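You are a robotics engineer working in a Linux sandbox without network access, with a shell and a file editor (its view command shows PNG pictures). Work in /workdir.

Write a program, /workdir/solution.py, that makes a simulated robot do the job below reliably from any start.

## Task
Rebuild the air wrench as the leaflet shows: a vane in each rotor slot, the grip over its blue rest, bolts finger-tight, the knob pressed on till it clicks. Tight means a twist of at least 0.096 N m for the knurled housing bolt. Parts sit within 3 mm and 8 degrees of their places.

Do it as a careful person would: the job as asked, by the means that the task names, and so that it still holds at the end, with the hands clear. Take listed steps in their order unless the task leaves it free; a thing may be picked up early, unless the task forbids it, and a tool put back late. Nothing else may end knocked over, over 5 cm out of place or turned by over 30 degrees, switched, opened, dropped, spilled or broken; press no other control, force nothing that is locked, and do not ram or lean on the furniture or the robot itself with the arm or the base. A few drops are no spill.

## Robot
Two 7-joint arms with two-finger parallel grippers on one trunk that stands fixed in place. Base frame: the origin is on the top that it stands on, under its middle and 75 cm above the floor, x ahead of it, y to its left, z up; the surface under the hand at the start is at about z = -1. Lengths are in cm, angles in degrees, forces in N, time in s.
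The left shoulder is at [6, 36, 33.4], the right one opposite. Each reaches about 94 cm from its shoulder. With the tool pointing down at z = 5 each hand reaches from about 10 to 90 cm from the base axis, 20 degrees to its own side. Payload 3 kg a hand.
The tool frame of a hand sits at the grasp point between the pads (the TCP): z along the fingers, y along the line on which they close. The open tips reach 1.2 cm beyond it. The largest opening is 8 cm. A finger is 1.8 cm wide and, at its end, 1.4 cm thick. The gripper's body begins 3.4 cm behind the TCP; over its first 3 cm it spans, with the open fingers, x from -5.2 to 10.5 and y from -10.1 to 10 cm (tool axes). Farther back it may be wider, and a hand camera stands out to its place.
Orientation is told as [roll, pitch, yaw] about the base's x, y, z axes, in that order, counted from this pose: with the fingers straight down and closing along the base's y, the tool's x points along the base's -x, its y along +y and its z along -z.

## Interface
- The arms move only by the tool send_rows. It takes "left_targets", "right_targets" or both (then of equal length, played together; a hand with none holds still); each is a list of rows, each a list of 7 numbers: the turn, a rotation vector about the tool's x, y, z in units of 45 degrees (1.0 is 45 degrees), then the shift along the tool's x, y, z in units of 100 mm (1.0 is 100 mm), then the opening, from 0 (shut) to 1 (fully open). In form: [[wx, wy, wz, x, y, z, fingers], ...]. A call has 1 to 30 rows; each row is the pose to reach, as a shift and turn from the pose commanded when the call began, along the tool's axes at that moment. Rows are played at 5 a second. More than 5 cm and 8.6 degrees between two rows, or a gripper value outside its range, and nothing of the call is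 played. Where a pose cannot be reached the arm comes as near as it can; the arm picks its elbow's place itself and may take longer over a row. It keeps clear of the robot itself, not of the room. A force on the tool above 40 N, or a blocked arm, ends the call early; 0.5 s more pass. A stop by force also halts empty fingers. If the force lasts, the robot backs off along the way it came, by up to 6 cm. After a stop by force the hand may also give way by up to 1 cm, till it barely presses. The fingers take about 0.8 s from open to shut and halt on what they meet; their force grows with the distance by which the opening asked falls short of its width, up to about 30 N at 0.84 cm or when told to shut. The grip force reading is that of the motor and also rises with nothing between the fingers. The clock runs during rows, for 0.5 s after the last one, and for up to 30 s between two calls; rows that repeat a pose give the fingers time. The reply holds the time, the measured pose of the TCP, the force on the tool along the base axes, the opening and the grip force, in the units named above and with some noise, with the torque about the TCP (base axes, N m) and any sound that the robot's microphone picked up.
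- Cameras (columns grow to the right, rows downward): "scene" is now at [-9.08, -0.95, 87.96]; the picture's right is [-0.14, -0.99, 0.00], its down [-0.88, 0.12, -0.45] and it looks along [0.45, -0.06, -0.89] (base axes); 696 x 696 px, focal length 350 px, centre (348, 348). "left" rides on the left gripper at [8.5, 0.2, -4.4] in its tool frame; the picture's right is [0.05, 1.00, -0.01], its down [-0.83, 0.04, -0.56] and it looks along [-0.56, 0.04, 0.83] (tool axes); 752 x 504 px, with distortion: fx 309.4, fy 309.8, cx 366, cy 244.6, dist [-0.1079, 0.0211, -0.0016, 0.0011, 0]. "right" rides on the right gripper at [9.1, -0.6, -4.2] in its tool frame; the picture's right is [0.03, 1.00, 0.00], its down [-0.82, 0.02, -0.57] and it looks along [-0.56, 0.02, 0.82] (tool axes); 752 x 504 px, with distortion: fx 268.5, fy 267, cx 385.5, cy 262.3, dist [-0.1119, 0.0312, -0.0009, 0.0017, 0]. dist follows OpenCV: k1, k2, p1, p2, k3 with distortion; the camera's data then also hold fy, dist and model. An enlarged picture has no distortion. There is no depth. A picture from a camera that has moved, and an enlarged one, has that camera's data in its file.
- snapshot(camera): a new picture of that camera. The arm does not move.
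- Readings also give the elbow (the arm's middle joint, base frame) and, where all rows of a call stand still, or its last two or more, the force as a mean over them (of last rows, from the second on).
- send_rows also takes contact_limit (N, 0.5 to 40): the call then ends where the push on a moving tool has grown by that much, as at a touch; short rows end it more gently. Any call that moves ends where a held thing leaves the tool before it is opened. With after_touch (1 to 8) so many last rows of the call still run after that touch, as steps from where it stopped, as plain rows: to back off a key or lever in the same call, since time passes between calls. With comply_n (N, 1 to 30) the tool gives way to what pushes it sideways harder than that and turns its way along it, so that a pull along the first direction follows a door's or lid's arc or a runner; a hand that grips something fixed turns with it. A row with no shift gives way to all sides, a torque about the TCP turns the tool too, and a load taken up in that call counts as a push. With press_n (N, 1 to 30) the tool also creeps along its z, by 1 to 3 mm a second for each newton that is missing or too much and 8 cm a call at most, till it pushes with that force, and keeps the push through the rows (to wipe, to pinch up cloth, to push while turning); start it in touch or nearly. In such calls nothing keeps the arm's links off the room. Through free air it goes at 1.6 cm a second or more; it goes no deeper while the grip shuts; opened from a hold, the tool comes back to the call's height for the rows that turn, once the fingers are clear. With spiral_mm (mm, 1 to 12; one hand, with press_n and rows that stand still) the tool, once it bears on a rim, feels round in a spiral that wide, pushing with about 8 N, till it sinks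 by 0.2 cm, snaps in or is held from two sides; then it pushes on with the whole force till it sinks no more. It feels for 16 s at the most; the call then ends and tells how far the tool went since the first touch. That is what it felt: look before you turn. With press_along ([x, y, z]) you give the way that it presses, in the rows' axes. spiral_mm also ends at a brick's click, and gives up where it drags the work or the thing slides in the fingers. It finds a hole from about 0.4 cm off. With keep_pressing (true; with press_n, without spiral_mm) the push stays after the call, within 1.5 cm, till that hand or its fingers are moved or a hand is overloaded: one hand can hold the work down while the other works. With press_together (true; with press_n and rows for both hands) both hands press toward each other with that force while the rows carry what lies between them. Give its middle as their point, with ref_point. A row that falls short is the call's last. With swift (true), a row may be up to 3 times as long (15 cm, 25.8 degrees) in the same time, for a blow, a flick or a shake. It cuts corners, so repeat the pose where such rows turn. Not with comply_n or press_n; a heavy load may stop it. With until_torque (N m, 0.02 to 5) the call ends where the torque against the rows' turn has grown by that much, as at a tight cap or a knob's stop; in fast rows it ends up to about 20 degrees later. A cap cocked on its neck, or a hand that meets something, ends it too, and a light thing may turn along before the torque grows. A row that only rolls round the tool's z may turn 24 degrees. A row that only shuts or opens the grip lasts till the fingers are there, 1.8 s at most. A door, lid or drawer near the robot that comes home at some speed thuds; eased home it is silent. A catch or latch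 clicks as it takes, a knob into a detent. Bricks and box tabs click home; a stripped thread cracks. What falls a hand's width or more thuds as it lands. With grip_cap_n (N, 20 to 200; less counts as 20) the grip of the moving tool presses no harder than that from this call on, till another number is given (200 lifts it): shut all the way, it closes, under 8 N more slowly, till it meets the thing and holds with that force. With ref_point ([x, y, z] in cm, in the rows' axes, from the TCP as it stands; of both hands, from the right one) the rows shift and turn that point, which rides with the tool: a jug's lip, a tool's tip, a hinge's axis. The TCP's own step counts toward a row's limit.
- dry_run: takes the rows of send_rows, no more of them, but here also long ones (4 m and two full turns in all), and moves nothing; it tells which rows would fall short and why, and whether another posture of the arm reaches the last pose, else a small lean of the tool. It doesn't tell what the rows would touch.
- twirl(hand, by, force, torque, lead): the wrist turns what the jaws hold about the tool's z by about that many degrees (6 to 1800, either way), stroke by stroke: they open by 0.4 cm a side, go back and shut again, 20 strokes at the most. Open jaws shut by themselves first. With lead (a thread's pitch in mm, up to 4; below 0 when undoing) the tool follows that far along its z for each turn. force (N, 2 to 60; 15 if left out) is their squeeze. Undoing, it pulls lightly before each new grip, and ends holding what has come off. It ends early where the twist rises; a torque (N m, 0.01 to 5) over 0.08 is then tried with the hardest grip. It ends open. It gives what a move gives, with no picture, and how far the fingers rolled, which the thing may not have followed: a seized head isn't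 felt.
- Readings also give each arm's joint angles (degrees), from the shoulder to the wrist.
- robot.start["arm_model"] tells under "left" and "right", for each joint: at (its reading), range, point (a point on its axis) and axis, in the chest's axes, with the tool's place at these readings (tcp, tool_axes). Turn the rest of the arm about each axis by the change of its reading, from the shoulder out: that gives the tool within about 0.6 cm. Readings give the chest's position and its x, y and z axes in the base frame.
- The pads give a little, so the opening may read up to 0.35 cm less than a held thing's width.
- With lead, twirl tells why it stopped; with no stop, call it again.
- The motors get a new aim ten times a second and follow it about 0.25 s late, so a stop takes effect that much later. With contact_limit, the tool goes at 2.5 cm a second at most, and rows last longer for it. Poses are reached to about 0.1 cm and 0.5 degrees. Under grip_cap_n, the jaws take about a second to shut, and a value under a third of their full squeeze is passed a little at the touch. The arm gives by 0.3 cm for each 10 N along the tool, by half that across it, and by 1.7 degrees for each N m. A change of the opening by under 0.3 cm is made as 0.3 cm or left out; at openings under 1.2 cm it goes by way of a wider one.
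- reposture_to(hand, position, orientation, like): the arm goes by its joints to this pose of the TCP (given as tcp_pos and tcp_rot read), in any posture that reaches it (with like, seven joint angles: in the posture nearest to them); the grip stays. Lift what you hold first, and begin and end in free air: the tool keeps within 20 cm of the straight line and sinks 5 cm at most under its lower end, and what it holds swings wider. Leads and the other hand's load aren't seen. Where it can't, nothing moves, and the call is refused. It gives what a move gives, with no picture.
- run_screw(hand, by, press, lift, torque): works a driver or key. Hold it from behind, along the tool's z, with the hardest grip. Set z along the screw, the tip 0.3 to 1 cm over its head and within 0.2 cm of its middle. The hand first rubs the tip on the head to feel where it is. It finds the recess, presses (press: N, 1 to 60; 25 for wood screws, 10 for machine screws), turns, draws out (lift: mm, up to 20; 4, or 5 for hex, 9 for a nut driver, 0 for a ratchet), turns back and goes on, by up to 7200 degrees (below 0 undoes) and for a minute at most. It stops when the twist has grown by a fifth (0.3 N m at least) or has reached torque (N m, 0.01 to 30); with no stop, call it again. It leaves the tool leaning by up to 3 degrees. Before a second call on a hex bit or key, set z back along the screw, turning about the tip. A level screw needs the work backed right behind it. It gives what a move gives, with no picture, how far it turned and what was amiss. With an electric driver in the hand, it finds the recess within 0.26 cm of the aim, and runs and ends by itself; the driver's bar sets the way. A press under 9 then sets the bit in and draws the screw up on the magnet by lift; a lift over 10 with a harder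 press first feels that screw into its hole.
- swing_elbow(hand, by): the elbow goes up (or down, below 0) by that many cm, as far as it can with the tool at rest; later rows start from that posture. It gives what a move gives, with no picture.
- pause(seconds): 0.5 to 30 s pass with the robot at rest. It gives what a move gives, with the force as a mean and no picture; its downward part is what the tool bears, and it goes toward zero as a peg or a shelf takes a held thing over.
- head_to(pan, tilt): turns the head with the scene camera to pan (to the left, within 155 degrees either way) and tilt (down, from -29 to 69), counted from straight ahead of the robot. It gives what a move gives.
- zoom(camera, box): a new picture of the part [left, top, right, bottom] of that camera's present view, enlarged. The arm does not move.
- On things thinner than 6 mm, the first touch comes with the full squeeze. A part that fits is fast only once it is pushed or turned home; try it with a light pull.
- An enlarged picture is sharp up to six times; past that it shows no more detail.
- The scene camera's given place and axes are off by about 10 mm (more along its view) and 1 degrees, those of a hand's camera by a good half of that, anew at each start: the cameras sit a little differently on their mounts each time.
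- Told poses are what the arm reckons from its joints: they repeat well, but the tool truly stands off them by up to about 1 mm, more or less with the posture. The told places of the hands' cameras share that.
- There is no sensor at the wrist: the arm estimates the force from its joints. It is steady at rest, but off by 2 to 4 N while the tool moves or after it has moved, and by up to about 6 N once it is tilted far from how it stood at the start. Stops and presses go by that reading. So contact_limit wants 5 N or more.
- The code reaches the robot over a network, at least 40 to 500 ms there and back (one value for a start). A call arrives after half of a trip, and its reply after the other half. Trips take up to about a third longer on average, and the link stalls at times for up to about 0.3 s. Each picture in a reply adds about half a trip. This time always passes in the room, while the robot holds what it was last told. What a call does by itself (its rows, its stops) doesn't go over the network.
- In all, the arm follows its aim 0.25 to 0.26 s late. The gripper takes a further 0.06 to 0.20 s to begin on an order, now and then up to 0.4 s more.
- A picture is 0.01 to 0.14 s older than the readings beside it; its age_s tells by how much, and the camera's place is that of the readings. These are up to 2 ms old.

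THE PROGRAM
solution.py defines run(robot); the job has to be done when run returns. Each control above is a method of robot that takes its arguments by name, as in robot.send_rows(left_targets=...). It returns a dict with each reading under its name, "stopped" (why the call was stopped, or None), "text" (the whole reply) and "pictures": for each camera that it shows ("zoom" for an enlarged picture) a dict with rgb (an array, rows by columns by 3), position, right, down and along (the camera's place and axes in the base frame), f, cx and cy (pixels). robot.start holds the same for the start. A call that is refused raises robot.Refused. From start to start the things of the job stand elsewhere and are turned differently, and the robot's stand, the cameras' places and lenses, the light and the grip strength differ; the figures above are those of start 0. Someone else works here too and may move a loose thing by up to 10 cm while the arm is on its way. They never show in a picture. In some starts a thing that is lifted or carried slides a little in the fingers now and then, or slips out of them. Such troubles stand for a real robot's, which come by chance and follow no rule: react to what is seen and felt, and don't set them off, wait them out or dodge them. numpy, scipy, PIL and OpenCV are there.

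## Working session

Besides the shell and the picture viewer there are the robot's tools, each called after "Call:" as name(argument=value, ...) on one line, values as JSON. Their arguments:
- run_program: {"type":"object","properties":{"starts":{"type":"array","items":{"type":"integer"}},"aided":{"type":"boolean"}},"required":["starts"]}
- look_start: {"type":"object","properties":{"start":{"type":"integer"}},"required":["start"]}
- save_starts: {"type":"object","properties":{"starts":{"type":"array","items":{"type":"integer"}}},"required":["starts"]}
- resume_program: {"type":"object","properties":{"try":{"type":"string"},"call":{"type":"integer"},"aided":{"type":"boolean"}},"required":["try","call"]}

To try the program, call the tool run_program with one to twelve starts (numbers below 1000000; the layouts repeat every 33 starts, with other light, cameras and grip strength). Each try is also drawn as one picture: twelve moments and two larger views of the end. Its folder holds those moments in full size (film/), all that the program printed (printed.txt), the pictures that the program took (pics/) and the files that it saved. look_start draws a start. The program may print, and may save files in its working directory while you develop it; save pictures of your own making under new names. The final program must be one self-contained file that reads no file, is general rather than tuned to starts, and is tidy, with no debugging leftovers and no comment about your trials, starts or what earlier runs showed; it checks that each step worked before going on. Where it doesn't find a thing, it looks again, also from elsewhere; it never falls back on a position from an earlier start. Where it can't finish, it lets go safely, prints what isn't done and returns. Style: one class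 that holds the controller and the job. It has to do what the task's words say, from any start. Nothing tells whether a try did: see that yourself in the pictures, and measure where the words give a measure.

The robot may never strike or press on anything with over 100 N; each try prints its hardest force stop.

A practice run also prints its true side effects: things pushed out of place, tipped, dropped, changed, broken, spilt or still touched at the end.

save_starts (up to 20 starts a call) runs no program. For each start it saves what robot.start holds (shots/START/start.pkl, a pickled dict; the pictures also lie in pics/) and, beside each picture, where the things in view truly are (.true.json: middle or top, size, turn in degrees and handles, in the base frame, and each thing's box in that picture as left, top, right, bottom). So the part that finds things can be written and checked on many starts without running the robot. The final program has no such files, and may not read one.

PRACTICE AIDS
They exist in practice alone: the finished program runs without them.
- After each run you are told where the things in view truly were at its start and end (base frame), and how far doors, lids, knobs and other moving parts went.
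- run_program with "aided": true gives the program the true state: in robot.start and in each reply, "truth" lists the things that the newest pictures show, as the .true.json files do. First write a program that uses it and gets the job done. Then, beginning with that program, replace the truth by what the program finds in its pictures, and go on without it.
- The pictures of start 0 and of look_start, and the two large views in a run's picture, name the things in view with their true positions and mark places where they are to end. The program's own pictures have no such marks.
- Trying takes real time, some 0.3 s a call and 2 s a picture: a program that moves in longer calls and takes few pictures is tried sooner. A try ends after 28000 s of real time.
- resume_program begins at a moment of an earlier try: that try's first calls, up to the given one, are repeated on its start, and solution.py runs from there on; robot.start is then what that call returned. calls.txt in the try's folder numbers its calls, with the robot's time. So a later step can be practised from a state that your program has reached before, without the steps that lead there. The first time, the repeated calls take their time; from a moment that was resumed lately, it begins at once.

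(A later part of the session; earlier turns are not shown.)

```bash
cd /workdir; cat src/c_vision.py
```

```text
# ---------------------------------------------------------------- pictures
# A view stands at told.pose @ mount.pose: where the robot says, mended by the calibration.

def make_view(rgb, f, centre, told, mount):
    pixels = rgb[::5, ::5].reshape(-1, 3) + 6.0
    grey = np.median(pixels[np.argsort(np.ptp(pixels, axis=1) / pixels.max(1))[:len(pixels) * 2 // 3]], 0)
    return Record(rgb=rgb, tone=20 * np.sqrt(rgb.astype(np.float32) + 8), f=f, centre=np.array(centre),
                  told=Record(pose=told), mount=mount, grey=grey)


def camera_pose(picture):
    T = pose(*picture['position'])
    T[:3, :3] = Rotation.from_matrix(np.array([picture[k] for k in ('right', 'down', 'along')]).T).as_matrix()
    return T


def eye_of(view):
    return view.told.pose @ view.mount.pose


def project(view, points):
    q = apply(inv(eye_of(view)), points)
    return view.f * q[..., :2] / np.maximum(q[..., 2:], 0.1) + view.centre


def on_plane(view, pixels, z):
    C = eye_of(view)
    rays = np.c_[(pixels - view.centre) / view.f, np.ones(len(pixels))] @ C[:3, :3].T
    return C[:3, 3] + rays * (z - C[2, 3]) / rays[:, 2:]


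def sample(image, pixels, how=cv2.INTER_LINEAR):
    return cv2.remap(image, pixels.astype(np.float32), None, how)


def stitch(tiles, f=1500):
    spans = np.array([(np.array([[0, 0], t.rgb.shape[1::-1]]) - t.centre) / t.f for t in tiles]) * f
    centre = -spans.min((0, 1))
    size = tuple(int(n) - 2 for n in spans.max((0, 1)) + centre)
    total = weight = 0
    for t in tiles:
        warp = np.c_[np.eye(2) * f / t.f, centre - t.centre * f / t.f]
        fade = np.outer(*(np.bartlett(n + 2)[1:-1] for n in t.rgb.shape[:2])).astype(np.float32)
        total = total + cv2.warpAffine(t.rgb * fade[..., None], warp, size)
        weight = weight + cv2.warpAffine(fade, warp, size)
    rgb = (total / (weight[..., None] + 1e-12)).round().astype(np.uint8)
    return make_view(rgb, f, centre, tiles[0].told.pose, tiles[0].mount)


def is_colour(rgb, grey, name):
    """Which pixels have the named colour, judged against the grey of the bench."""
    hue, saturation, value = cv2.split(cv2.cvtColor(((rgb + 6.0) / grey).astype(np.float32), cv2.COLOR_RGB2HSV))
    if name == 'dark':
        return (value < 0.72) & (saturation < 0.4)
    if name == 'steel':
        return saturation < 0.3
    usual, spread = dict(red=(7, 23), yellow=(43, 21), wood=(38, 30), teal=(186, 22), blue=(214, 22))[name]
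    return (abs(wrap(hue - usual)) < spread) & (saturation > (0.17 if name == 'wood' else 0.27))


def coloured(view, points, name):
    return is_colour(sample(view.rgb, project(view, points)[None]), view.grey, name).mean()


def colour_share(views, kind, T):
    return float(np.mean([coloured(view, apply(T, points), name) for view in views for name, points in kind.colours.items()] or 1))


def edge_profiles(view, P, directions, reach, by_colour):
    """Looks across each model edge and rates the picture's edges that lie within reach of it."""
    C = eye_of(view)
    uv = project(view, P)
    inside = ((uv > 4) & (uv < np.array(view.rgb.shape[1::-1]) - 5)).all(1)
    if inside.sum() < 3:
        return None
    P, uv = P[inside], uv[inside]
    scale = view.f / ((P - C[:3, 3]) @ C[:3, 2])
    along = (project(view, P + 0.01 * directions[inside]) - uv) / 0.01
    length = np.minimum(norm(along, axis=1) / scale, 1)
    along = unit(along)
    across = along[:, ::-1] * (-1, 1)
    span = max(reach * scale.mean(), 2.0)
    step = max(0.25, span / 60)
    offsets = np.arange(-span - 7, span + 7, step)
    pixels = uv[:, None] + across[:, None] * offsets[:, None]
    strips = np.array([sample(view.tone, pixels + k * along[:, None], cv2.INTER_CUBIC) for k in range(-2, 3)])
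    if by_colour:
        grey = unit(np.sqrt(view.grey))
        strips = 0.7 * (strips - (strips @ grey)[..., None] * grey)
    sharp, soft = (norm(gaussian_filter1d(strips.mean(0), blur / step, axis=1, order=1, mode='nearest'), axis=2) / step
                   for blur in (0.9, 3))
    slope = 1.6 * np.maximum(sharp - soft, 0)
    askew = norm(gaussian_filter1d(strips[3:].sum(0) - strips[:2].sum(0), 0.9 / step, axis=1), axis=2) / 6
    rating = slope ** 2 / (slope ** 2 + 12 * askew ** 2 + 9)
    rating[:, 1:-1] *= (sharp[:, 1:-1] > sharp[:, :-2]) & (sharp[:, 1:-1] >= sharp[:, 2:])
    rating[:, abs(offsets) > span + 3] = 0
    best = np.argsort(-rating, axis=1)[:, :8]
    pull = np.c_[across, -(across * (uv - view.centre)).sum(1) / view.f] * scale[:, None] @ C[:3, :3].T
    return Record(points=P, pull=pull, offsets=offsets[best], rating=np.take_along_axis(rating, best, 1),
                  length=length, span=np.full(len(P), span))


def loose(owner, shift, turn, about=None):
    """Lets fit() move a pose by about this much, along and about the axes of a given frame."""
    spread = np.r_[np.broadcast_to(shift, 3), np.broadcast_to(turn, 3)] + 1e-5
    return Record(owner=owner, spread=spread, frame=np.eye(4) if about is None else inv(owner.pose) @ about)


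def fit(views, parts, freedoms, reach, hiders=()):
    """Moves the freed poses until the parts' edges lie on the pictures' edges.

    Leaves with each part its support: the share of its edges that is borne out, in all and by each picture.
    """
    stiffness = np.concatenate([f.spread for f in freedoms]) ** -2.0
    moved = np.zeros(len(stiffness))
    edges = {}
    for span in [*np.geomspace(reach, 0.03, max(2, int(np.log2(reach / 0.03)) + 1)), 0.03]:
        strips, rows, owners = [], [], []
        for part in parts:
            part.support, part.supports = 0.0, np.zeros(len(views))
        for number, view in enumerate(views):
            C = eye_of(view)
            for index, part in enumerate(parts):
                if (id(view), index) not in edges or any(f.owner is part for f in freedoms):
                    others = [h for h in hiders if h is not part]
                    edges[id(view), index] = seen_edges(part.kind.shape, part.pose, C[:3, 3], others)
                P, directions = edges[id(view), index]
                bare = P[:, 2] > part.buried
                strip = edge_profiles(view, P[bare], directions[bare], max(span, part.kind.roughness),
                                      by_colour=part.kind is VANE and span > 0.11)
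                if strip is None:
                    continue
                J = np.zeros((len(strip.points), len(stiffness)))
                for k, f in enumerate(freedoms):
                    if any(f.owner is o for o in (part, view.told, view.mount)):
                        W = (C if f.owner is view.mount else f.owner.pose) @ f.frame
                        lever = np.radians(np.cross(strip.points - W[:3, 3], strip.pull))
                        sign = 1 if f.owner is part else -1
                        J[:, 6 * k:6 * k + 6] = sign * np.c_[strip.pull @ W[:3, :3], lever @ W[:3, :3]]
                strips.append(strip)
                rows.append(J)
                owners.append(np.full(len(J), index * len(views) + number))
        if not strips:
            return
        J, owners = np.vstack(rows), np.concatenate(owners)
        offsets, rating, length, spans = (np.concatenate([getattr(s, k) for s in strips])
                                          for k in ('offsets', 'rating', 'length', 'span'))
        step = np.zeros(len(stiffness))
        for narrowing in np.geomspace(0.7, 0.17, 20):
            width = np.maximum(spans * narrowing, 0.8)
            gaps = offsets - (J @ step)[:, None]
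            odds = rating * np.exp(-0.5 * (gaps / width[:, None]) ** 2)
            total = odds.sum(1)
            weight = length * total / (total + 0.3) / (1 + width ** 2)
            gaps = (odds * gaps).sum(1) / (total + 1e-9)
            step += np.linalg.solve(J.T @ (J * weight[:, None]) + np.diag(stiffness),
                                    J.T @ (weight * gaps) - stiffness * (moved + step))
        moved += step
        for f, s in zip(freedoms, step.reshape(-1, 6)):
            f.owner.pose = f.owner.pose @ f.frame @ twist(s[:3], s[3:]) @ inv(f.frame)
        borne, shown = (np.bincount(owners, w, len(parts) * len(views)).reshape(len(parts), -1)
                        for w in (length * odds.max(1), length))
        for part, some, all_ in zip(parts, borne, shown):
            part.support, part.supports = some.sum() / (all_.sum() + 3), some / (all_ + 3)


def best_fit(views, part, starts, freedom, hiders):
    """Fits a part from several starts, and from more of them the less the pictures bear it out."""
    best = 0.0, part.pose
    for count, part.pose in enumerate(starts):
        fit(views, [part], [freedom], 0.4, hiders)
        best = max(best, (part.support + 0.05 * (count == 0), part.pose), key=lambda b: b[0])
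        if count >= 4 and best[0] > 0.5 - 0.003 * count:
            break
    part.pose = best[1]
    fit(views, [part], [freedom], 0.1, hiders)
    if part.kind in KEYED and lean_of(part.pose) < 45:
        best = part.support, part.pose
        find_turn(views, part)
        fit(views, [part], [freedom], 0.1, hiders)
        part.support, part.pose = max(best, (part.support - 0.005, part.pose), key=lambda b: b[0])


def find_turn(views, part):
    """Turns a round part about its axis to where its holes or slots show."""
    P, directions = seen_edges(part.kind.shape, np.eye(4), np.array([0, 0, 60.0]))
    telling = abs((unit(P * (1, 1, 0)) * directions).sum(1)) > 0.3
    telling &= P[:, 2] > P[telling, 2].max() - 0.05
    turns = np.array([part.pose @ pose(yaw=a) for a in np.arange(-part.kind.period / 2, part.kind.period / 2, 0.5)])
    P, Q = apply(turns, P[telling]), apply(turns, P[telling] + 0.01 * directions[telling])
    score = 0
    for view in views:
        uv = project(view, P)
        across = unit(project(view, Q) - uv)[..., ::-1] * (-1, 1)
        across *= max(1.0, 0.04 * view.f / norm(eye_of(view)[:3, 3] - part.pose[:3, 3]))
        tone = cv2.GaussianBlur(view.tone, (0, 0), 1)
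        contrast = norm(sample(tone, uv + across) - sample(tone, uv - across), axis=2)
        score = score + (contrast / (contrast + 15)).mean(1)
    part.pose = turns[np.argmax(score)]


def edge_rays(view, mask, z, cell):
    """The rays to the edges within a mask, and the planes through the eye in which those edges lie."""
    C = eye_of(view)
    zoom = min(1.0, 1.3 * (C[2, 3] - z) / view.f / cell)
    tone = cv2.GaussianBlur(cv2.resize(view.tone, None, fx=zoom, fy=zoom, interpolation=cv2.INTER_AREA), (0, 0), 0.7)
    gx, gy = (cv2.Scharr(tone, cv2.CV_32F, *order).astype(np.int16) for order in ((1, 0), (0, 1)))
    mask = cv2.resize(mask.astype(np.uint8), tone.shape[1::-1], interpolation=cv2.INTER_NEAREST)
    v, u = np.nonzero(cv2.Canny(gx, gy, 90, 170, L2gradient=True) * mask)
    channel = np.hypot(gx[v, u], gy[v, u]).argmax(1)
    across = unit(np.c_[gx[v, u, channel], gy[v, u, channel]].astype(float))
    xy = ((np.c_[u, v] + 0.5) / zoom - 0.5 - view.centre) / view.f
    planes = (unit(np.c_[across, -(across * xy).sum(1)]) @ C[:3, :3].T).astype(np.float32)
    rays = np.c_[xy, np.ones(len(xy))] @ C[:3, :3].T
    return Record(eye=C[:3, 3], planes=planes, slopes=rays[:, :2] / np.minimum(rays[:, 2:], -0.2))


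def vote(views, masks, kind, poses, cell, buried):
    """Lets the edges within the masks vote for where on the bench each of the poses may stand."""
    z = poses[0][2, 3]
    sights = [edge_rays(view, mask, z, cell) for view, mask in zip(views, masks)]
    ground = np.vstack([s.eye[:2] + s.slopes * (z - s.eye[2]) for s in sights])
    if len(ground) < 10:
        return []
    corner = ground.min(0) - 15
    size = ((ground.max(0) + 15 - corner) / cell).astype(int)
    found = []
    for T in poses:
        T, tally = pose(*-T[:2, 3]) @ T, 0
        for s in sights:
            eye = s.eye - (*np.median(ground, 0), 0)
            P, directions = seen_edges(kind.shape, T, eye, every=1 + len(kind.shape.edges) // 300)
            P, directions = P[P[:, 2] > buried], directions[P[:, 2] > buried]
            slant = norm(np.cross(directions, unit(eye - P)), axis=1)
            i, j = np.nonzero(abs(s.planes @ (directions / slant[:, None]).T.astype(np.float32)) < 0.16)
            cells = ((s.eye[:2] + s.slopes[i] * (P[j, 2:] - s.eye[2]) - P[j, :2] - corner) / cell).astype(int)
            on_grid = ((cells >= 0) & (cells < size)).all(1)
            tally = tally + np.bincount(np.ravel_multi_index(cells[on_grid].T, size), slant[j[on_grid]] / slant.sum(), size.prod())
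        tally = cv2.GaussianBlur(tally.reshape(size).astype(np.float32), (5, 5), 0.8)
        for _ in range(min(3 + 250 // len(poses), 60)):
            _, score, _, (b, a) = cv2.minMaxLoc(tally)
            found.append((score, pose(*(corner + cell * np.array([a + 0.5, b + 0.5]))) @ T))
            cv2.circle(tally, (b, a), int(0.8 / cell), 0, -1)
    return sorted(found, key=lambda f: -f[0])


def make_part(kind, T):
    return Record(kind=kind, pose=T, buried=-np.inf, support=0.0, score=0.0)


def middle(part):
    return apply(part.pose, (0, 0, part.kind.height / 2))


def skin(part):
    return apply(part.pose, part.kind.shape.skin)


def surroundings(part):
    """Points around what shows of a part."""
    points = apply(part.pose, part.kind.shape.edges[:, :3])
    return (thinned(points[points[:, 2] > part.buried], 0.5)[:, None] + ring(1.2, 0)).reshape(-1, 3)


def settle_on_bench(views, part, reach, play=0.05):
    """Fits a part that rests on the bench, or in a holder on it."""
    lean = 6 if part.kind is HOUSING else 3 if part.kind in THIN or lean_of(part.pose) > 45 else 0.5
    frame = pose(*middle(part))
    spread = (1, 1, 0.2 if part.kind is HOUSING else play), (lean, lean, 10)
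    fit(views, [part], [loose(part, *spread, frame)], reach)
    if part.kind in KEYED:
        if lean_of(part.pose) < 45:
            find_turn(views, part)
        else:
            fit(views, [part], [loose(part, 0.05, (0.5, 0.5, 20))], 0.4)
        fit(views, [part], [loose(part, *spread, frame)], 0.15)


def all_turns(kind, rests, bench):
    poses = []
    for rest in rests:
        if lean_of(rest) > 45:
            yaws = range(0, 360, 4 if kind in THIN else 6)
        elif kind in (FRONT, REAR, CYLINDER):
            yaws = range(0, 360, 45 if kind is CYLINDER else 360)
        else:
            yaws = range(0, kind.period or 1, 12 if kind in (VANE, ROTOR) else 6)
        poses += [pose(z=bench, yaw=a) @ rest for a in yaws]
    return poses


def search(views, masks, kind, poses, cell, tries, buried=-np.inf, play=0.05):
    """The likeliest places of a kind of part within the masks, the best first."""
    seeds, found = [], []
    for _, T in vote(views, masks, kind, poses, cell, buried):
        if any(norm(T[:3, 3] - S[:3, 3]) < 0.6 and norm(T[:3, 2] - S[:3, 2]) < 0.3
               and (kind not in (NOSE, HOUSING, VANE) or norm(T[:3, 0] - S[:3, 0]) < 0.5) for S in seeds):
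            continue
        if colour_share(views, kind, T) > 0.3:
            seeds.append(T)
        if len(seeds) == tries:
            break
    for T in seeds:
        part = make_part(kind, T)
        part.buried = buried
        settle_on_bench(views, part, max(2 * cell, 0.25), play)
        part.score = part.supports.prod() ** (1 / len(views)) * colour_share(views, kind, part.pose)
        found.append(part)
    distinct = []
    for part in sorted(found, key=lambda p: -p.score):
        if all(norm(middle(part) - middle(other)) > 1.5 for other in distinct):
            distinct.append(part)
    return distinct


def patch(view, points):
    """The part of a picture that the hull of the points covers."""
    mask = np.zeros(view.rgb.shape[:2], np.uint8)
    ahead = points[apply(inv(eye_of(view)), points)[:, 2] > 3]
    if len(ahead):
        cv2.fillConvexPoly(mask, cv2.convexHull(np.clip(project(view, ahead), -3e4, 3e4).astype(np.int32)), 1)
    return mask > 0


def outline(view, points, margin=0.25):
    """The part of a picture that a close swarm of points covers."""
    mask = np.zeros(view.rgb.shape[:2], np.uint8)
    u, v = np.clip(project(view, points), 0, np.array(mask.shape[::-1]) - 1).T
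    mask[v.astype(int), u.astype(int)] = 1
    return grow(mask, margin * view.f / norm(eye_of(view)[:3, 3] - points.mean(0))) > 0


def grow(image, radius):
    size = 2 * int(round(radius)) + 1
    return cv2.dilate(image, cv2.getStructuringElement(cv2.MORPH_ELLIPSE, (size, size)))


def find_parts(views, masks, wanted, bench, holder_yaw=None):
    """Finds the wanted kinds, the plainest first, so that their edges cannot mislead later on."""
    found = []
    per_cm = views[0].f / (eye_of(views[0])[2, 3] - bench)
    reds = [grow(is_colour(view.rgb, view.grey, 'red').astype(np.uint8), 0.4 * per_cm) > 0 for view in views]
    for kind in (HOUSING, COVER, CYLINDER, FRONT, REAR, BEARING, KNOB, ROTOR, VANE, BOLT, PIN):
        count = sum(k is kind for k in wanted)
        for rests in (kind.rests[:1], kind.rests[1:]):
            if not count or not rests or (holder_yaw is not None and lean_of(rests[0]) > 45):
                continue
            zones = [mask & red for mask, red in zip(masks, reds)] if kind in (VANE, KNOB, BEARING) else masks
            buried = bench + HOLDER_HEIGHT if kind in THIN and lean_of(rests[0]) < 45 else -np.inf
            poses, tries = all_turns(kind, rests, bench), 8 + 3 * count
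            if kind is VANE and holder_yaw is not None:
                poses = [T for T in poses if abs(wrap(yaw_of(T) - holder_yaw, 180)) > 75]
            for part in search(views, zones, kind, poses, max(0.08, 2 / per_cm), tries, buried)[:count]:
                if part.score > (0.24 if len(views) > 1 else 0.29):
                    found.append(part)
                    masks = [mask & ~outline(view, skin(part)) for view, mask in zip(views, masks)]
                    count -= 1
    return found


def odd_spots(view, mask, bench, before=None):
    """Places on the bench where the mask holds the most sharp edges, or the most that an earlier picture lacks."""
    now, then = (norm(cv2.GaussianBlur(v.tone, (0, 0), 1) - cv2.GaussianBlur(v.tone, (0, 0), 3), axis=2) for v in (view, before or view))
    if before:
        now -= grow(cv2.resize(then, now.shape[::-1]), 2)
    busy, pixels = cv2.GaussianBlur(np.clip(now - 8, 0, 10) * mask, (0, 0), 20), []
    for _ in range(4):
        pixels.append(cv2.minMaxLoc(busy)[3])
        cv2.circle(busy, pixels[-1], 100, 0, -1)
    return list(on_plane(view, np.array(pixels), bench))


def find_leaflet(view, bench):
    """The corners of the standing leaflet, from the long bright edge on which it stands."""
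    x, y = np.meshgrid(np.arange(-16, 14, 0.2), np.arange(-55, 55, 0.25), indexing='ij')
    light = cv2.GaussianBlur(view.tone.mean(2), (0, 0), 1.5)
    best = 0, None
    for yaw in np.arange(-30, 30, 0.4):
        T = pose(54, 0, bench, yaw)
        flat = sample(light, project(view, apply(T, np.stack([x, y, 0 * x], -1))))
        rise = np.minimum(flat[3:-1], flat[4:]) - flat[:-4]
        rise = np.where(rise > 14, np.minimum(rise, 60), -250)
        total = np.cumsum(rise, 1)
        run = total - np.minimum.accumulate(total, 1)
        row, end = np.unravel_index(run.argmax(), run.shape)
        start = total[row, :end + 1].argmin()
        if 30 < y[0, end] - y[0, start] < 55 and run[row, end] > best[0]:
            best = run[row, end], apply(T, [(x[row, 0] + back, side, up) for back, up in ((-0.5, 0), (10.3, 30), (22, 0))
                                            for side in (y[0, start] - 1, y[0, end] + 1)])
    return best[1]


def find_wood(view, mask, bench):
    """Points that cover the wooden holders: as high over each spot as their outline allows."""
    wood = cv2.morphologyEx((is_colour(cv2.blur(view.rgb, (3, 3)), view.grey, 'wood') & mask).astype(np.uint8),
                            cv2.MORPH_OPEN, np.ones((3, 3)))
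    wood = cv2.morphologyEx(wood, cv2.MORPH_CLOSE, np.ones((21, 21)))
    wood = cv2.morphologyEx(wood, cv2.MORPH_OPEN, np.ones((17, 17)))
    grid = np.stack(np.meshgrid(np.arange(0, 70, 0.15), np.arange(-60, 60, 0.15), bench), -1)[:, :, 0]
    levels = np.linspace(0.7, HOLDER_HEIGHT, 5)
    filled = np.cumprod([sample(wood, project(view, grid + (0, 0, z))) for z in levels], 0).sum(0).astype(int)
    return grid[filled > 0] + np.outer(levels[np.minimum(filled[filled > 0], 4)], (0, 0, 1))
```

```bash
cd /workdir; cat src/d_robot.py
```

```text
# ---------------------------------------------------------------- the robot at work

ORDER = [BEARING, PIN, FRONT, ROTOR, CYLINDER, *[VANE] * 6, REAR, BEARING, HOUSING, COVER, *[BOLT] * 3, KNOB]
TOUCH = 7
GIVE, OUTWARD_GIVE = 0.04, 0.014
WIGGLES = 4, 4, 10, 17, 24
BOLT_LEAD, BOLT_TWIST = 0.8, 0.16
PARKING = 20, 20, -12, 20, 65, -12, 20


class Mechanic:
    def __init__(self, robot):
        self.robot = robot
        self.reading = robot.start
        self.head = Record(name='scene', lens=robot.start['pictures']['scene'], mount=Record(pose=np.eye(4)))
        self.hands = []
        for name, side in (('right', -1), ('left', 1)):
            hand = Record(name=name, side=side, shoulder=np.array([6, 36 * side, 33.4]), gap=8.0, load=None, post=None,
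                          lens=robot.start['pictures'][name], mount=Record(pose=np.eye(4)))
            hand.aim = self.measured(hand)
            hand.bracket = inv(hand.aim) @ camera_pose(hand.lens)
            self.hands.append(hand)
        self.bench = -0.5
        self.leaflet = self.nose = self.wood = self.first_view = self.at_seat = None
        self.spare, self.placed, self.lost, self.tight = [], [], [], []
        self.holders, self.tried_ways, self.tried_posts = [], [], []
        self.clicked, self.parking = False, PARKING[0]

    # ------------------------------------------------------------ moving

    def other(self, hand):
        return self.hands[hand is self.hands[0]]

    def measured(self, hand):
        roll, pitch, yaw = self.reading[hand.name + '_tcp_rot']
        return pose(*self.reading[hand.name + '_tcp_pos'], yaw, pitch, roll)

    def rows(self, hand, poses):
        steps = inv(hand.aim) @ np.array(poses)
        turns = turn_of(steps)
        for before, turn in zip(turns, turns[1:]):
            if norm(turn - before) > 180:
                turn -= 360 * unit(turn)
        rows = np.c_[turns * TOOL_AXES / 45, steps[:, :3, 3] * TOOL_AXES / 10, [hand.gap / 8] * len(steps)]
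        return {hand.name + '_targets': rows.tolist()}

    def send(self, hand, poses, **options):
        self.reading = self.robot.send_rows(**self.rows(hand, poses), **options)
        hand.aim = self.measured(hand) if self.reading['stopped'] else poses[-1]
        hand.post = None
        self.clicked |= any(sound in str(self.reading.get('heard')) for sound in ('snap', 'click'))

    def move(self, hand, *goals, pace=4.0, gap=None, **options):
        """Goes through the goals in straight lines, `pace` cm a row. Tells whether it went unstopped."""
        hand.gap = hand.gap if gap is None else min(gap, 8.0)
        poses, at = [], hand.aim
        for goal in goals:
            step = inv(at) @ goal
            count = int(max(norm(step[:3, 3]) / pace, norm(turn_of(step)) / min(8, 4 * pace))) + 1
            poses += [between(at, goal, (k + 1) / count) for k in range(count)]
            at = goal
        poses.append(at)
        for chunk in np.array_split(poses, len(poses) // 21 + 1):
            self.send(hand, chunk, **options)
            now = self.measured(hand)
            lag = inv(hand.aim) @ now
            if self.reading['stopped'] or norm(lag[:3, 3]) > 0.8 or norm(turn_of(lag)) > 3:
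                hand.aim = now
                return False
        hand.aim = between(hand.aim, now, 0.5 if norm(lag[:3, 3]) < 0.2 else 1)
        return True

    def steady(self, hand, goal, tip):
        """Brings the hand to the goal so that a point that it carries is exactly in place.

        The arm leaves out very small steps, so it is sent a little away and back.
        """
        self.move(hand, goal, pace=1)
        for allowed in np.linspace(0.025, 0.06, 8):
            if miss(self.measured(hand), goal, tip) < allowed:
                break
            self.move(hand, pose(0.2, 0.2, 0.3) @ goal @ pose(yaw=0.8, pitch=0.8, roll=0.8), goal)

    def push(self, hand, goal, force, step=0.2, wiggles=(), beyond=0.0):
        """Feels its way down to the goal, or that far beyond it, with that force at most. Tells how far above the goal it ends.

        The arm is springy, so its lag tells the force. Under load it also gives outward, which the aim makes up for.
        Where it is held up, it goes round in a small circle at each of the loads in `wiggles`.
        """
        start, inward, circles = hand.aim, unit(hand.shoulder[:2] - goal[:2, 3]), 0
        depth, sunk, gone = start[2, 3] - goal[2, 3], 0.0, 0.0
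        idle = self.reading[hand.name + '_ft_force'][2]
        while gone < depth + beyond - 0.06:
            load = max((sunk - gone) / GIVE - 1, self.reading[hand.name + '_ft_force'][2] - idle - 5, 0)
            if circles < len(wiggles) and load > wiggles[circles] and gone < depth - 0.2:
                aim, centre, radius = hand.aim, pose(*hand.aim[:3, 3]), 0.2 if circles else 0.12
                circling = [centre @ pose(*polar(radius, 90 * k), yaw=1.5 * (-1) ** k) @ inv(centre) @ aim for k in range(9)]
                self.send(hand, [*np.repeat(circling, 2, 0), aim, aim])
                circles += 1
            elif load < force - 1:
                sunk += np.clip(min(depth + beyond - gone, (force - load) * GIVE + 0.1), 0.1, step if load < 8 else 0.15)
                aim = pose(*inward * load * OUTWARD_GIVE) @ between(start, goal, min(gone + step, depth) / depth)
                aim[2, 3] = start[2, 3] - sunk
                self.send(hand, [aim, aim])
            else:
                break
            gone = start[2, 3] - self.measured(hand)[2, 3]
            if self.reading['stopped']:
                return depth - gone
            if self.reading.get('heard'):
                break
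        if sunk - gone > 0.12:
            self.send(hand, [between(start, goal, gone / depth)] * 2)
        return depth - gone

    def relief(self, without=(), coming=()):
        """The heights of all that stands on the bench, widened by each of the margins."""
        heights = np.full(MAP_SIZE, self.bench + (11 if self.wood is None else 0), np.float32)
        x, y = np.indices(MAP_SIZE) * MAP_CELL + MAP_CORNER[:, None, None]
        from_arm = np.hypot(np.maximum(x - 6, 0), abs(y) - 36)
        heights[from_arm < 8] = 11
        heights[(x > 73) | (from_arm < 6.5) | ((x < 6) & (abs(y) < 5.5))] = WALL
        heights[(x < 16) & (abs(abs(y) - 36) < 10) & (heights < 0.2)] = 0.2
        if self.leaflet is not None:
            foot, other_foot = self.leaflet[:2]
            along = unit(other_foot - foot)
            side = (x - foot[0]) * along[0] + (y - foot[1]) * along[1]
            back = (x - foot[0]) * along[1] - (y - foot[1]) * along[0]
            under = (side > 0) & (side < norm(other_foot - foot)) & (back > 0)
            heights[under] = np.maximum(heights[under], self.bench + np.minimum(2.8 * back[under], 30))
        if self.wood is not None:
            stamp(heights, self.wood)
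        for part in [self.nose, *self.spare, *self.placed, *coming]:
            if part is not None and all(part is not gone for gone in without):
                stamp(heights, skin(part))
        heights = cv2.morphologyEx(heights, cv2.MORPH_CLOSE, np.ones((3, 3)))
        return [grow(heights, margin / MAP_CELL) for margin in MARGINS]

    def routes(self, hand, start, goal, relief, load=None):
        """Lists of waypoints that go up, over or round all that is in the way, and down; the best first."""
        ends = []
        for H in (start, goal):
            x, y = H[:2, 3] - hand.shoulder[:2]
            about = wrist_state(hand, H)[2] + (H is hand.aim) * hand.side * (self.reading[hand.name + '_joint angles'][6] + 45) / 2
            ends.append([np.hypot(x, y), np.degrees(np.arctan2(y, x)), about + wrap(yaw_of(H) - about),
                         *turn_of(H @ pose(yaw=-yaw_of(H)))])
        bulk = [finger_points(hand.gap), finger_points(2), PALM_POINTS]
        if load:
            bulk.append(apply(load.pose, load.part.kind.shape.skin))
        bulk, share = thinned(np.vstack(bulk), 1.1), np.linspace(0, 1, 41)
        things = np.where(relief[-1] < WALL, relief[-1], self.bench)
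        radius, bearing = np.linspace(*ends, len(share)).T[:2]
        round_base = hand.shoulder[:2] + np.transpose(polar(radius, bearing))
        stride = 4 if norm(goal[:2, 3] - start[:2, 3]) + abs(ends[1][2] - ends[0][2]) / 5 > 40 else 8
        routes = []
        for turning in (share, 2 * share, 2 * share - 1, 3 * share - 1):
            arc = np.array([twist((0, 0, 0), lean) @ pose(yaw=yaw) for _, _, yaw, *lean
                            in ends[0] + np.outer(np.clip(turning, 0, 1), np.subtract(ends[1], ends[0]))])
            for bulge in ((0, 0), (10, 0), (20, 0), (-10, 0), (0, -8 * hand.side), (0, 8 * hand.side)):
                arc[:, :2, 3], arc[:, 2, 3] = round_base + np.outer(np.sin(np.pi * share), bulge), 0
                walled = shortfall(relief[-1], arc, bulk) > WALL / 2
                needed = shortfall(things, arc, bulk) + (1.2 if load else 2.5)
                needed[[0, -1]] = np.maximum(needed[[0, -1]], (start[2, 3], goal[2, 3]))
                needed = maximum_filter1d(needed, 2 * stride - 1)
                arc[:, 2, 3] = np.minimum(np.maximum.accumulate(needed), np.maximum.accumulate(needed[::-1])[::-1])
                cost = (norm(np.diff(arc[:, :3, 3], axis=0), axis=1).sum() / 10 + arc[:, 2, 3].mean() / 5 + 3 * walled.sum()
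                        + np.minimum(strain(hand, arc), 60).mean() + abs(turning - share).max() / 3)
                routes.append((cost, [*arc[::stride].copy(), goal]))
        return [waypoints for _, waypoints in sorted(routes, key=lambda route: route[0])]

    def in_reach(self, hand, poses):
        return 'every row is in reach' in self.robot.dry_run(**self.rows(hand, poses))['text']

    def travel(self, hand, goal, gap=None):
        """Takes a hand to a goal, if there is a way that the arm can follow. Tells whether it got there."""
        load = hand.load
        for waypoints in self.routes(hand, hand.aim, goal, self.relief([load and load.part]), load)[:3]:
            if self.in_reach(hand, waypoints):
                return self.move(hand, waypoints[0], *waypoints[:-1], *waypoints[-2:], gap=gap, pace=3.5 if load else 4.5)
        return False

    def park(self, hand, unwind=False):
        """Takes a hand out of the way of the other one and of the scene camera. To unwind is to take an easy posture there."""
        goal = pose(*hand.shoulder[:2] + polar(47, self.parking * hand.side), 40, (self.parking - 20) * hand.side)
        if not ((hand.post == 'parked' and not unwind) or self.travel(hand, goal, gap=None if hand.load else 8)) or unwind:
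            self.move(hand, raised(hand.aim, max(0, 36 - hand.aim[2, 3])))
            self.reading = self.robot.reposture_to(hand=hand.name, position=goal[:3, 3].tolist(), orientation=[0, 0, float(yaw_of(goal))],
                                                   like=[-self.parking, -10, 0, 120, 0, 65, -20])
            hand.aim = self.measured(hand)
        hand.post = 'parked'

    # ------------------------------------------------------------ looking

    def enlarged(self, camera, corners, longest_f=np.inf):
        picture = self.robot.zoom(camera=camera.name, box=[int(c) for c in corners])['pictures']['zoom']
        scale = min(1.0, longest_f / picture['f'])
        rgb = cv2.resize(picture['rgb'], None, fx=scale, fy=scale, interpolation=cv2.INTER_AREA)
        centre = scale * picture['cx'] - 0.5, scale * picture['cy'] - 0.5
        return make_view(rgb, scale * picture['f'], centre, camera_pose(picture), camera.mount)

    def photo(self, hand, points):
        """An enlarged picture from a hand's camera that takes in the points."""
        lens = hand.lens
        q = apply(inv(self.measured(hand) @ hand.bracket @ hand.mount.pose), points)
        rays = np.clip(q[:, :2] / np.maximum(q[:, 2:], 0.5), -1.2, 1.2)
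        r2 = (rays ** 2).sum(1, keepdims=True)
        k1, k2 = lens.get('dist', (0, 0))[:2]
        uv = lens['f'] * rays * (1 + k1 * r2 + k2 * r2 ** 2) + (lens['cx'], lens['cy'])
        full = np.array(lens['rgb'].shape[1::-1])
        uv = np.clip(uv, 0, full)
        size = full * np.clip(1.1 * (np.ptp(uv, axis=0) / full).max(), 1 / 6, 0.8)
        corner = np.clip((uv.min(0) + uv.max(0) - size) / 2, 0, full - size)
        return self.enlarged(hand, [*corner, *corner + size], 55 * q[:, 2].mean())

    def overview(self):
        """A sharp picture of the whole bench from the scene camera."""
        for hand in self.hands:
            self.park(hand)
        lens = self.head.lens
        f, centre, size = lens['f'], np.array([lens['cx'], lens['cy']] * 2), len(lens['rgb'])
        return stitch([self.enlarged(self.head, np.clip(centre + f * np.array([u - 0.22, v - 0.22, u + 0.22, v + 0.22]), 0, size))
                       for v in (-0.13, 0.19) for u in (-0.57, -0.19, 0.19, 0.57)])

    def viewpoint(self, hand, point, yaw, slope, distance, tilt=None):
        """The pose from which a hand's camera looks down at a point, along that yaw and slope."""
        H = pose(yaw=yaw, pitch=slope - 56 if tilt is None else tilt)
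        H[:3, 3] = point - distance * pose(yaw=yaw, pitch=slope)[:3, 0] - H[:3, :3] @ hand.bracket[:3, 3]
        return H

    def go_to_first(self, hand, poses):
        """Takes an empty hand to the first of the poses that is free and in reach."""
        relief = self.relief()
        return any(np.isfinite(strain(hand, H)) and hand_shortfalls(relief, H, 8)[-1] < 0 and self.travel(hand, H, gap=8)
                   for H in poses)

    def watch(self, hand):
        """Posts a hand beside the wrench, to show from the side what the other one does."""
        if hand.post != 'watching':
            centre = apply(self.nose.pose, (0, 0, 5))
            posts = [self.viewpoint(hand, centre, -yaw * hand.side, 19, distance, tilt=-24)
                     for yaw in (110, 100, 120, 90, 130, 80) for distance in (42, 50, 58)]
            if not self.go_to_first(hand, posts):
                self.park(hand, unwind=True)
                self.go_to_first(hand, posts)
            hand.post = 'watching'

    def calibrate(self, hand):
        """Finds how a camera truly sits on its hand, by looking at the nose from several sides."""
        nose, views, sightings = self.nose, [], []
        easy_yaw = wrist_state(hand, nose.pose)[2]
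        rim = np.vstack([ring(4.5, 0), ring(4.5, -1)])
        for yaw, slope, distance in ((0, 56, 30), (-100, 56, 19), (-55, 82, 22), (0, 36, 22), (55, 82, 27), (105, 56, 19),
                                     (70, 40, 26), (-30, 70, 19), (-70, 42, 26)):
            if len(views) == 6:
                break
            if not self.go_to_first(hand, [self.viewpoint(hand, nose.pose[:3, 3], easy_yaw + yaw + turn, slope, distance)
                                           for turn in (0, 20, -20)]):
                continue
            around = apply(nose.pose, rim * (1.25 if views else 2.2))
            view = self.photo(hand, around)
            turns = [nose.pose @ pose(yaw=a) for a in (-3, 0, 3)]
            found = search([view], [patch(view, around)], NOSE, turns, 0.15, 2, play=1.5)
            if found:
                fit([view], found[:1], [loose(found[0], 1, 2)], 0.3)
            if found and found[0].support > 0.35:
                views.append(view)
                sightings.append(found[0].pose)
                nose.pose = pose(*np.mean(sightings, 0)[:3, 3], yaw_of(sightings[0]))
        if len(views) < 4:
            raise LookupError('the nose could not be seen well enough')
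        pixels = [project(view, apply(T, rim)) for view, T in zip(views, sightings)]
        rough = nose.pose

        def misses(x):
            hand.mount.pose, nose.pose = twist(x[:3], x[3:6]), rough @ pose(*x[6:])
            return np.concatenate([project(view, apply(nose.pose, rim)) - uv for view, uv in zip(views, pixels)]).ravel()
        misses(least_squares(misses, np.zeros(10), loss='soft_l1', f_scale=2).x)
        fit(views, [nose], [loose(hand.mount, 0.5, 1), loose(nose, 0.5, (0, 0, 1)),
                            *(loose(view.told, 0.02, 0.02) for view in views)], 0.15)
        self.bench = nose.pose[2, 3] - NOSE_HEIGHT

    def open_bench(self, view, level=0.0):
        """The part of a picture in which loose parts may lie, at that level over the bench."""
        mask = cv2.erode((view.rgb.max(2) > 0).astype(np.uint8), np.ones((9, 9))) > 0
        if view.mount is self.head.mount:
            v, u = np.nonzero(mask)
            x, y, _ = on_plane(view, np.c_[u, v], self.bench).T
            robot = ((x < 16.3) & (abs(abs(y) - 36) < 10.5)) | ((x < 9.8) & (abs(y) < 3.3)) | ((x < 5) & (abs(y) < 5.5))
            mask[v, u] = (x < 75) & (abs(y) < 63) & ~robot
        if self.leaflet is not None:
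            mask &= ~patch(view, np.linspace(self.leaflet[:, None], self.leaflet, 20).reshape(-1, 3))
        for part in [self.nose, *self.placed, *self.spare] if self.nose else []:
            points = skin(part)
            mask &= ~outline(view, points[points[:, 2] > self.bench + level + 0.15] if part is self.nose else points)
        return mask

    def get_to_know_the_bench(self):
        self.reading = self.robot.head_to(pan=0, tilt=64)
        self.nose, self.wood, self.spare, self.holders = None, None, [], []
        for hand in self.hands:
            self.move(hand, raised(hand.aim, max(0, 36 - hand.aim[2, 3])))
        view = self.overview()
        self.leaflet = find_leaflet(view, self.bench)
        found = search([view], [self.open_bench(view)], NOSE, all_turns(NOSE, NOSE.rests, self.bench), 0.15, 9)
        if not found or found[0].score < 0.25:
            raise LookupError('the nose was not found')
        self.nose = found[0]
        in_picture = self.nose.pose
        for hand in self.hands:
            self.calibrate(hand)
            self.park(hand)
        eye = view.told.pose
        self.head.mount.pose = inv(eye) @ pose(*self.nose.pose[:3, 3], yaw_of(self.nose.pose) - yaw_of(in_picture)) \
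            @ pose(*-in_picture[:3, 3]) @ eye
        fit([view], [self.nose, make_part(BASE_PLATES, np.eye(4))], [loose(self.head.mount, 1.5, 1.5)], 1.5)
        self.leaflet = find_leaflet(view, self.bench)
        self.first_view = view
        self.take_stock(view)
        self.find_holders(view)
        self.look_for(self.missing())

    def missing(self):
        wanted = ORDER[len(self.placed):]
        for part in self.spare:
            wanted.remove(part.kind)
        return wanted

    def take_stock(self, view):
        """Finds from above the bigger parts that are still to go in. Returns the spots of those that are doubtful."""
        known = [part for part in self.spare if part.kind not in THIN]
        self.spare = [part for part in self.spare if part.kind in THIN]
        found = find_parts([view], [self.open_bench(view)], [k for k in self.missing() if k not in THIN], self.bench)
        self.spare += [part for part in found if part.score > 0.42]
        for part in known:
            if part.kind in self.missing() and all(norm(middle(part) - middle(other)) > 2.5 for other in self.spare):
                self.spare.append(part)
        return [middle(part) for part in found if part.score <= 0.42 and part.kind in self.missing()]

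    def find_holders(self, view):
        """Finds the wooden holders beside the wrench, and from near by the thin parts that stand in them."""
        self.wood = find_wood(view, self.open_bench(view), self.bench)
        tops = self.wood[self.wood[:, 2] > self.bench + 2.5][::10]
        x, y, _ = apply(inv(self.nose.pose), tops).T
        for holder, kinds, room in (((x < 6) & (y < -6), [VANE], lattice((-3.5, 3.5), (-1.5, 1.5), (2.5, 5.5))),
                                    ((x > 12) & (y < -6), [BOLT, PIN], lattice((-2, 7), (-3, 3), (3, 10.5)))):
            if holder.any():
                frame = pose(*np.median(tops[holder], 0)[:2], self.bench, yaw_of(self.nose.pose))
                self.holders.append(([apply(frame, room + (along, 0, 0)) for along in (-7, 0, 7)], kinds, yaw_of(frame)))
                self.scan(*self.holders[-1])

    def scan(self, rooms, kinds, holder_yaw=None):
        """Looks for missing parts from two new sides with the hands' cameras. Each room is a set of corner points."""
        spot = np.mean(rooms, (0, 1))
        posts = [(hand, self.viewpoint(hand, spot, yaw, slope, 25))
                 for hand in self.hands for yaw in range(10, 360, 20) for slope in (56, 42)]
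        posts.sort(key=lambda post: strain(*post) + self.trespass(*post) + 2 * sum(alike(post[1], H) for H in self.tried_posts))
        views, yaws = [], []
        for hand, H in posts:
            if len(views) < 2 and all(50 < abs(wrap(yaw_of(H) - yaw)) < 130 for yaw in yaws) and np.isfinite(strain(hand, H)):
                self.park(self.other(hand))
                if self.go_to_first(hand, [H]):
                    views.append(stitch([self.photo(hand, room) for room in rooms], 1200 if len(rooms) > 1 else 800))
                    yaws.append(yaw_of(H))
                    self.tried_posts.append(H)
        for level in (0, PLATE_HEIGHT)[:1 + (holder_yaw is None)] if views else ():
            masks = [self.open_bench(view, level) & (outline(view, skin(self.nose)) | (level == 0)) for view in views]
            self.spare += find_parts(views, masks, [k for k in self.missing() if k in kinds], self.bench + level, holder_yaw)

    def look_for(self, kinds, all_over=False):
        """Searches for missing parts: from above, where things have changed, where they were, behind the arms, then all over."""
        def lacking():
            return any(kind in kinds for kind in self.missing())

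        if not lacking():
            return
        view = self.overview()
        spots = self.take_stock(view)
        last = [middle(part) for part in self.lost if part.kind in kinds][-1:]
        if last:
            spots += odd_spots(view, self.open_bench(view, PLATE_HEIGHT), self.bench, self.first_view)[:2] + last
        spots += [(x, y * side) for x, y in ((21, 42), (10, 52)) for side in (-1, 1)]
        spots += odd_spots(view, self.open_bench(view) & ~outline(view, self.wood, 1.2), self.bench)
        if all_over:
            spots += sorted(lattice(np.arange(8, 66, 11), np.arange(-55, 56, 11), 0), key=lambda s: norm(s - [*last, (35, 0, 0)][0]))
        room = lattice((-7, 7), (-7, 7), (self.bench, self.bench + 3))
        for rooms, held, *yaw in self.holders + [([room + (*spot[:2], 0)], kinds) for spot in spots]:
            if any(kind in held and kind in kinds for kind in self.missing()):
                self.scan(rooms, held, *yaw)
        if all_over and lacking():
            raise RuntimeError(f'a {kinds[0].name} cannot be found')

    def trespass(self, hand, H):
        """Grows as a hand goes past the wrench into the other arm's room."""
        return np.maximum((self.nose.pose[1, 3] - H[..., 1, 3]) * hand.side, 0) / 20
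```

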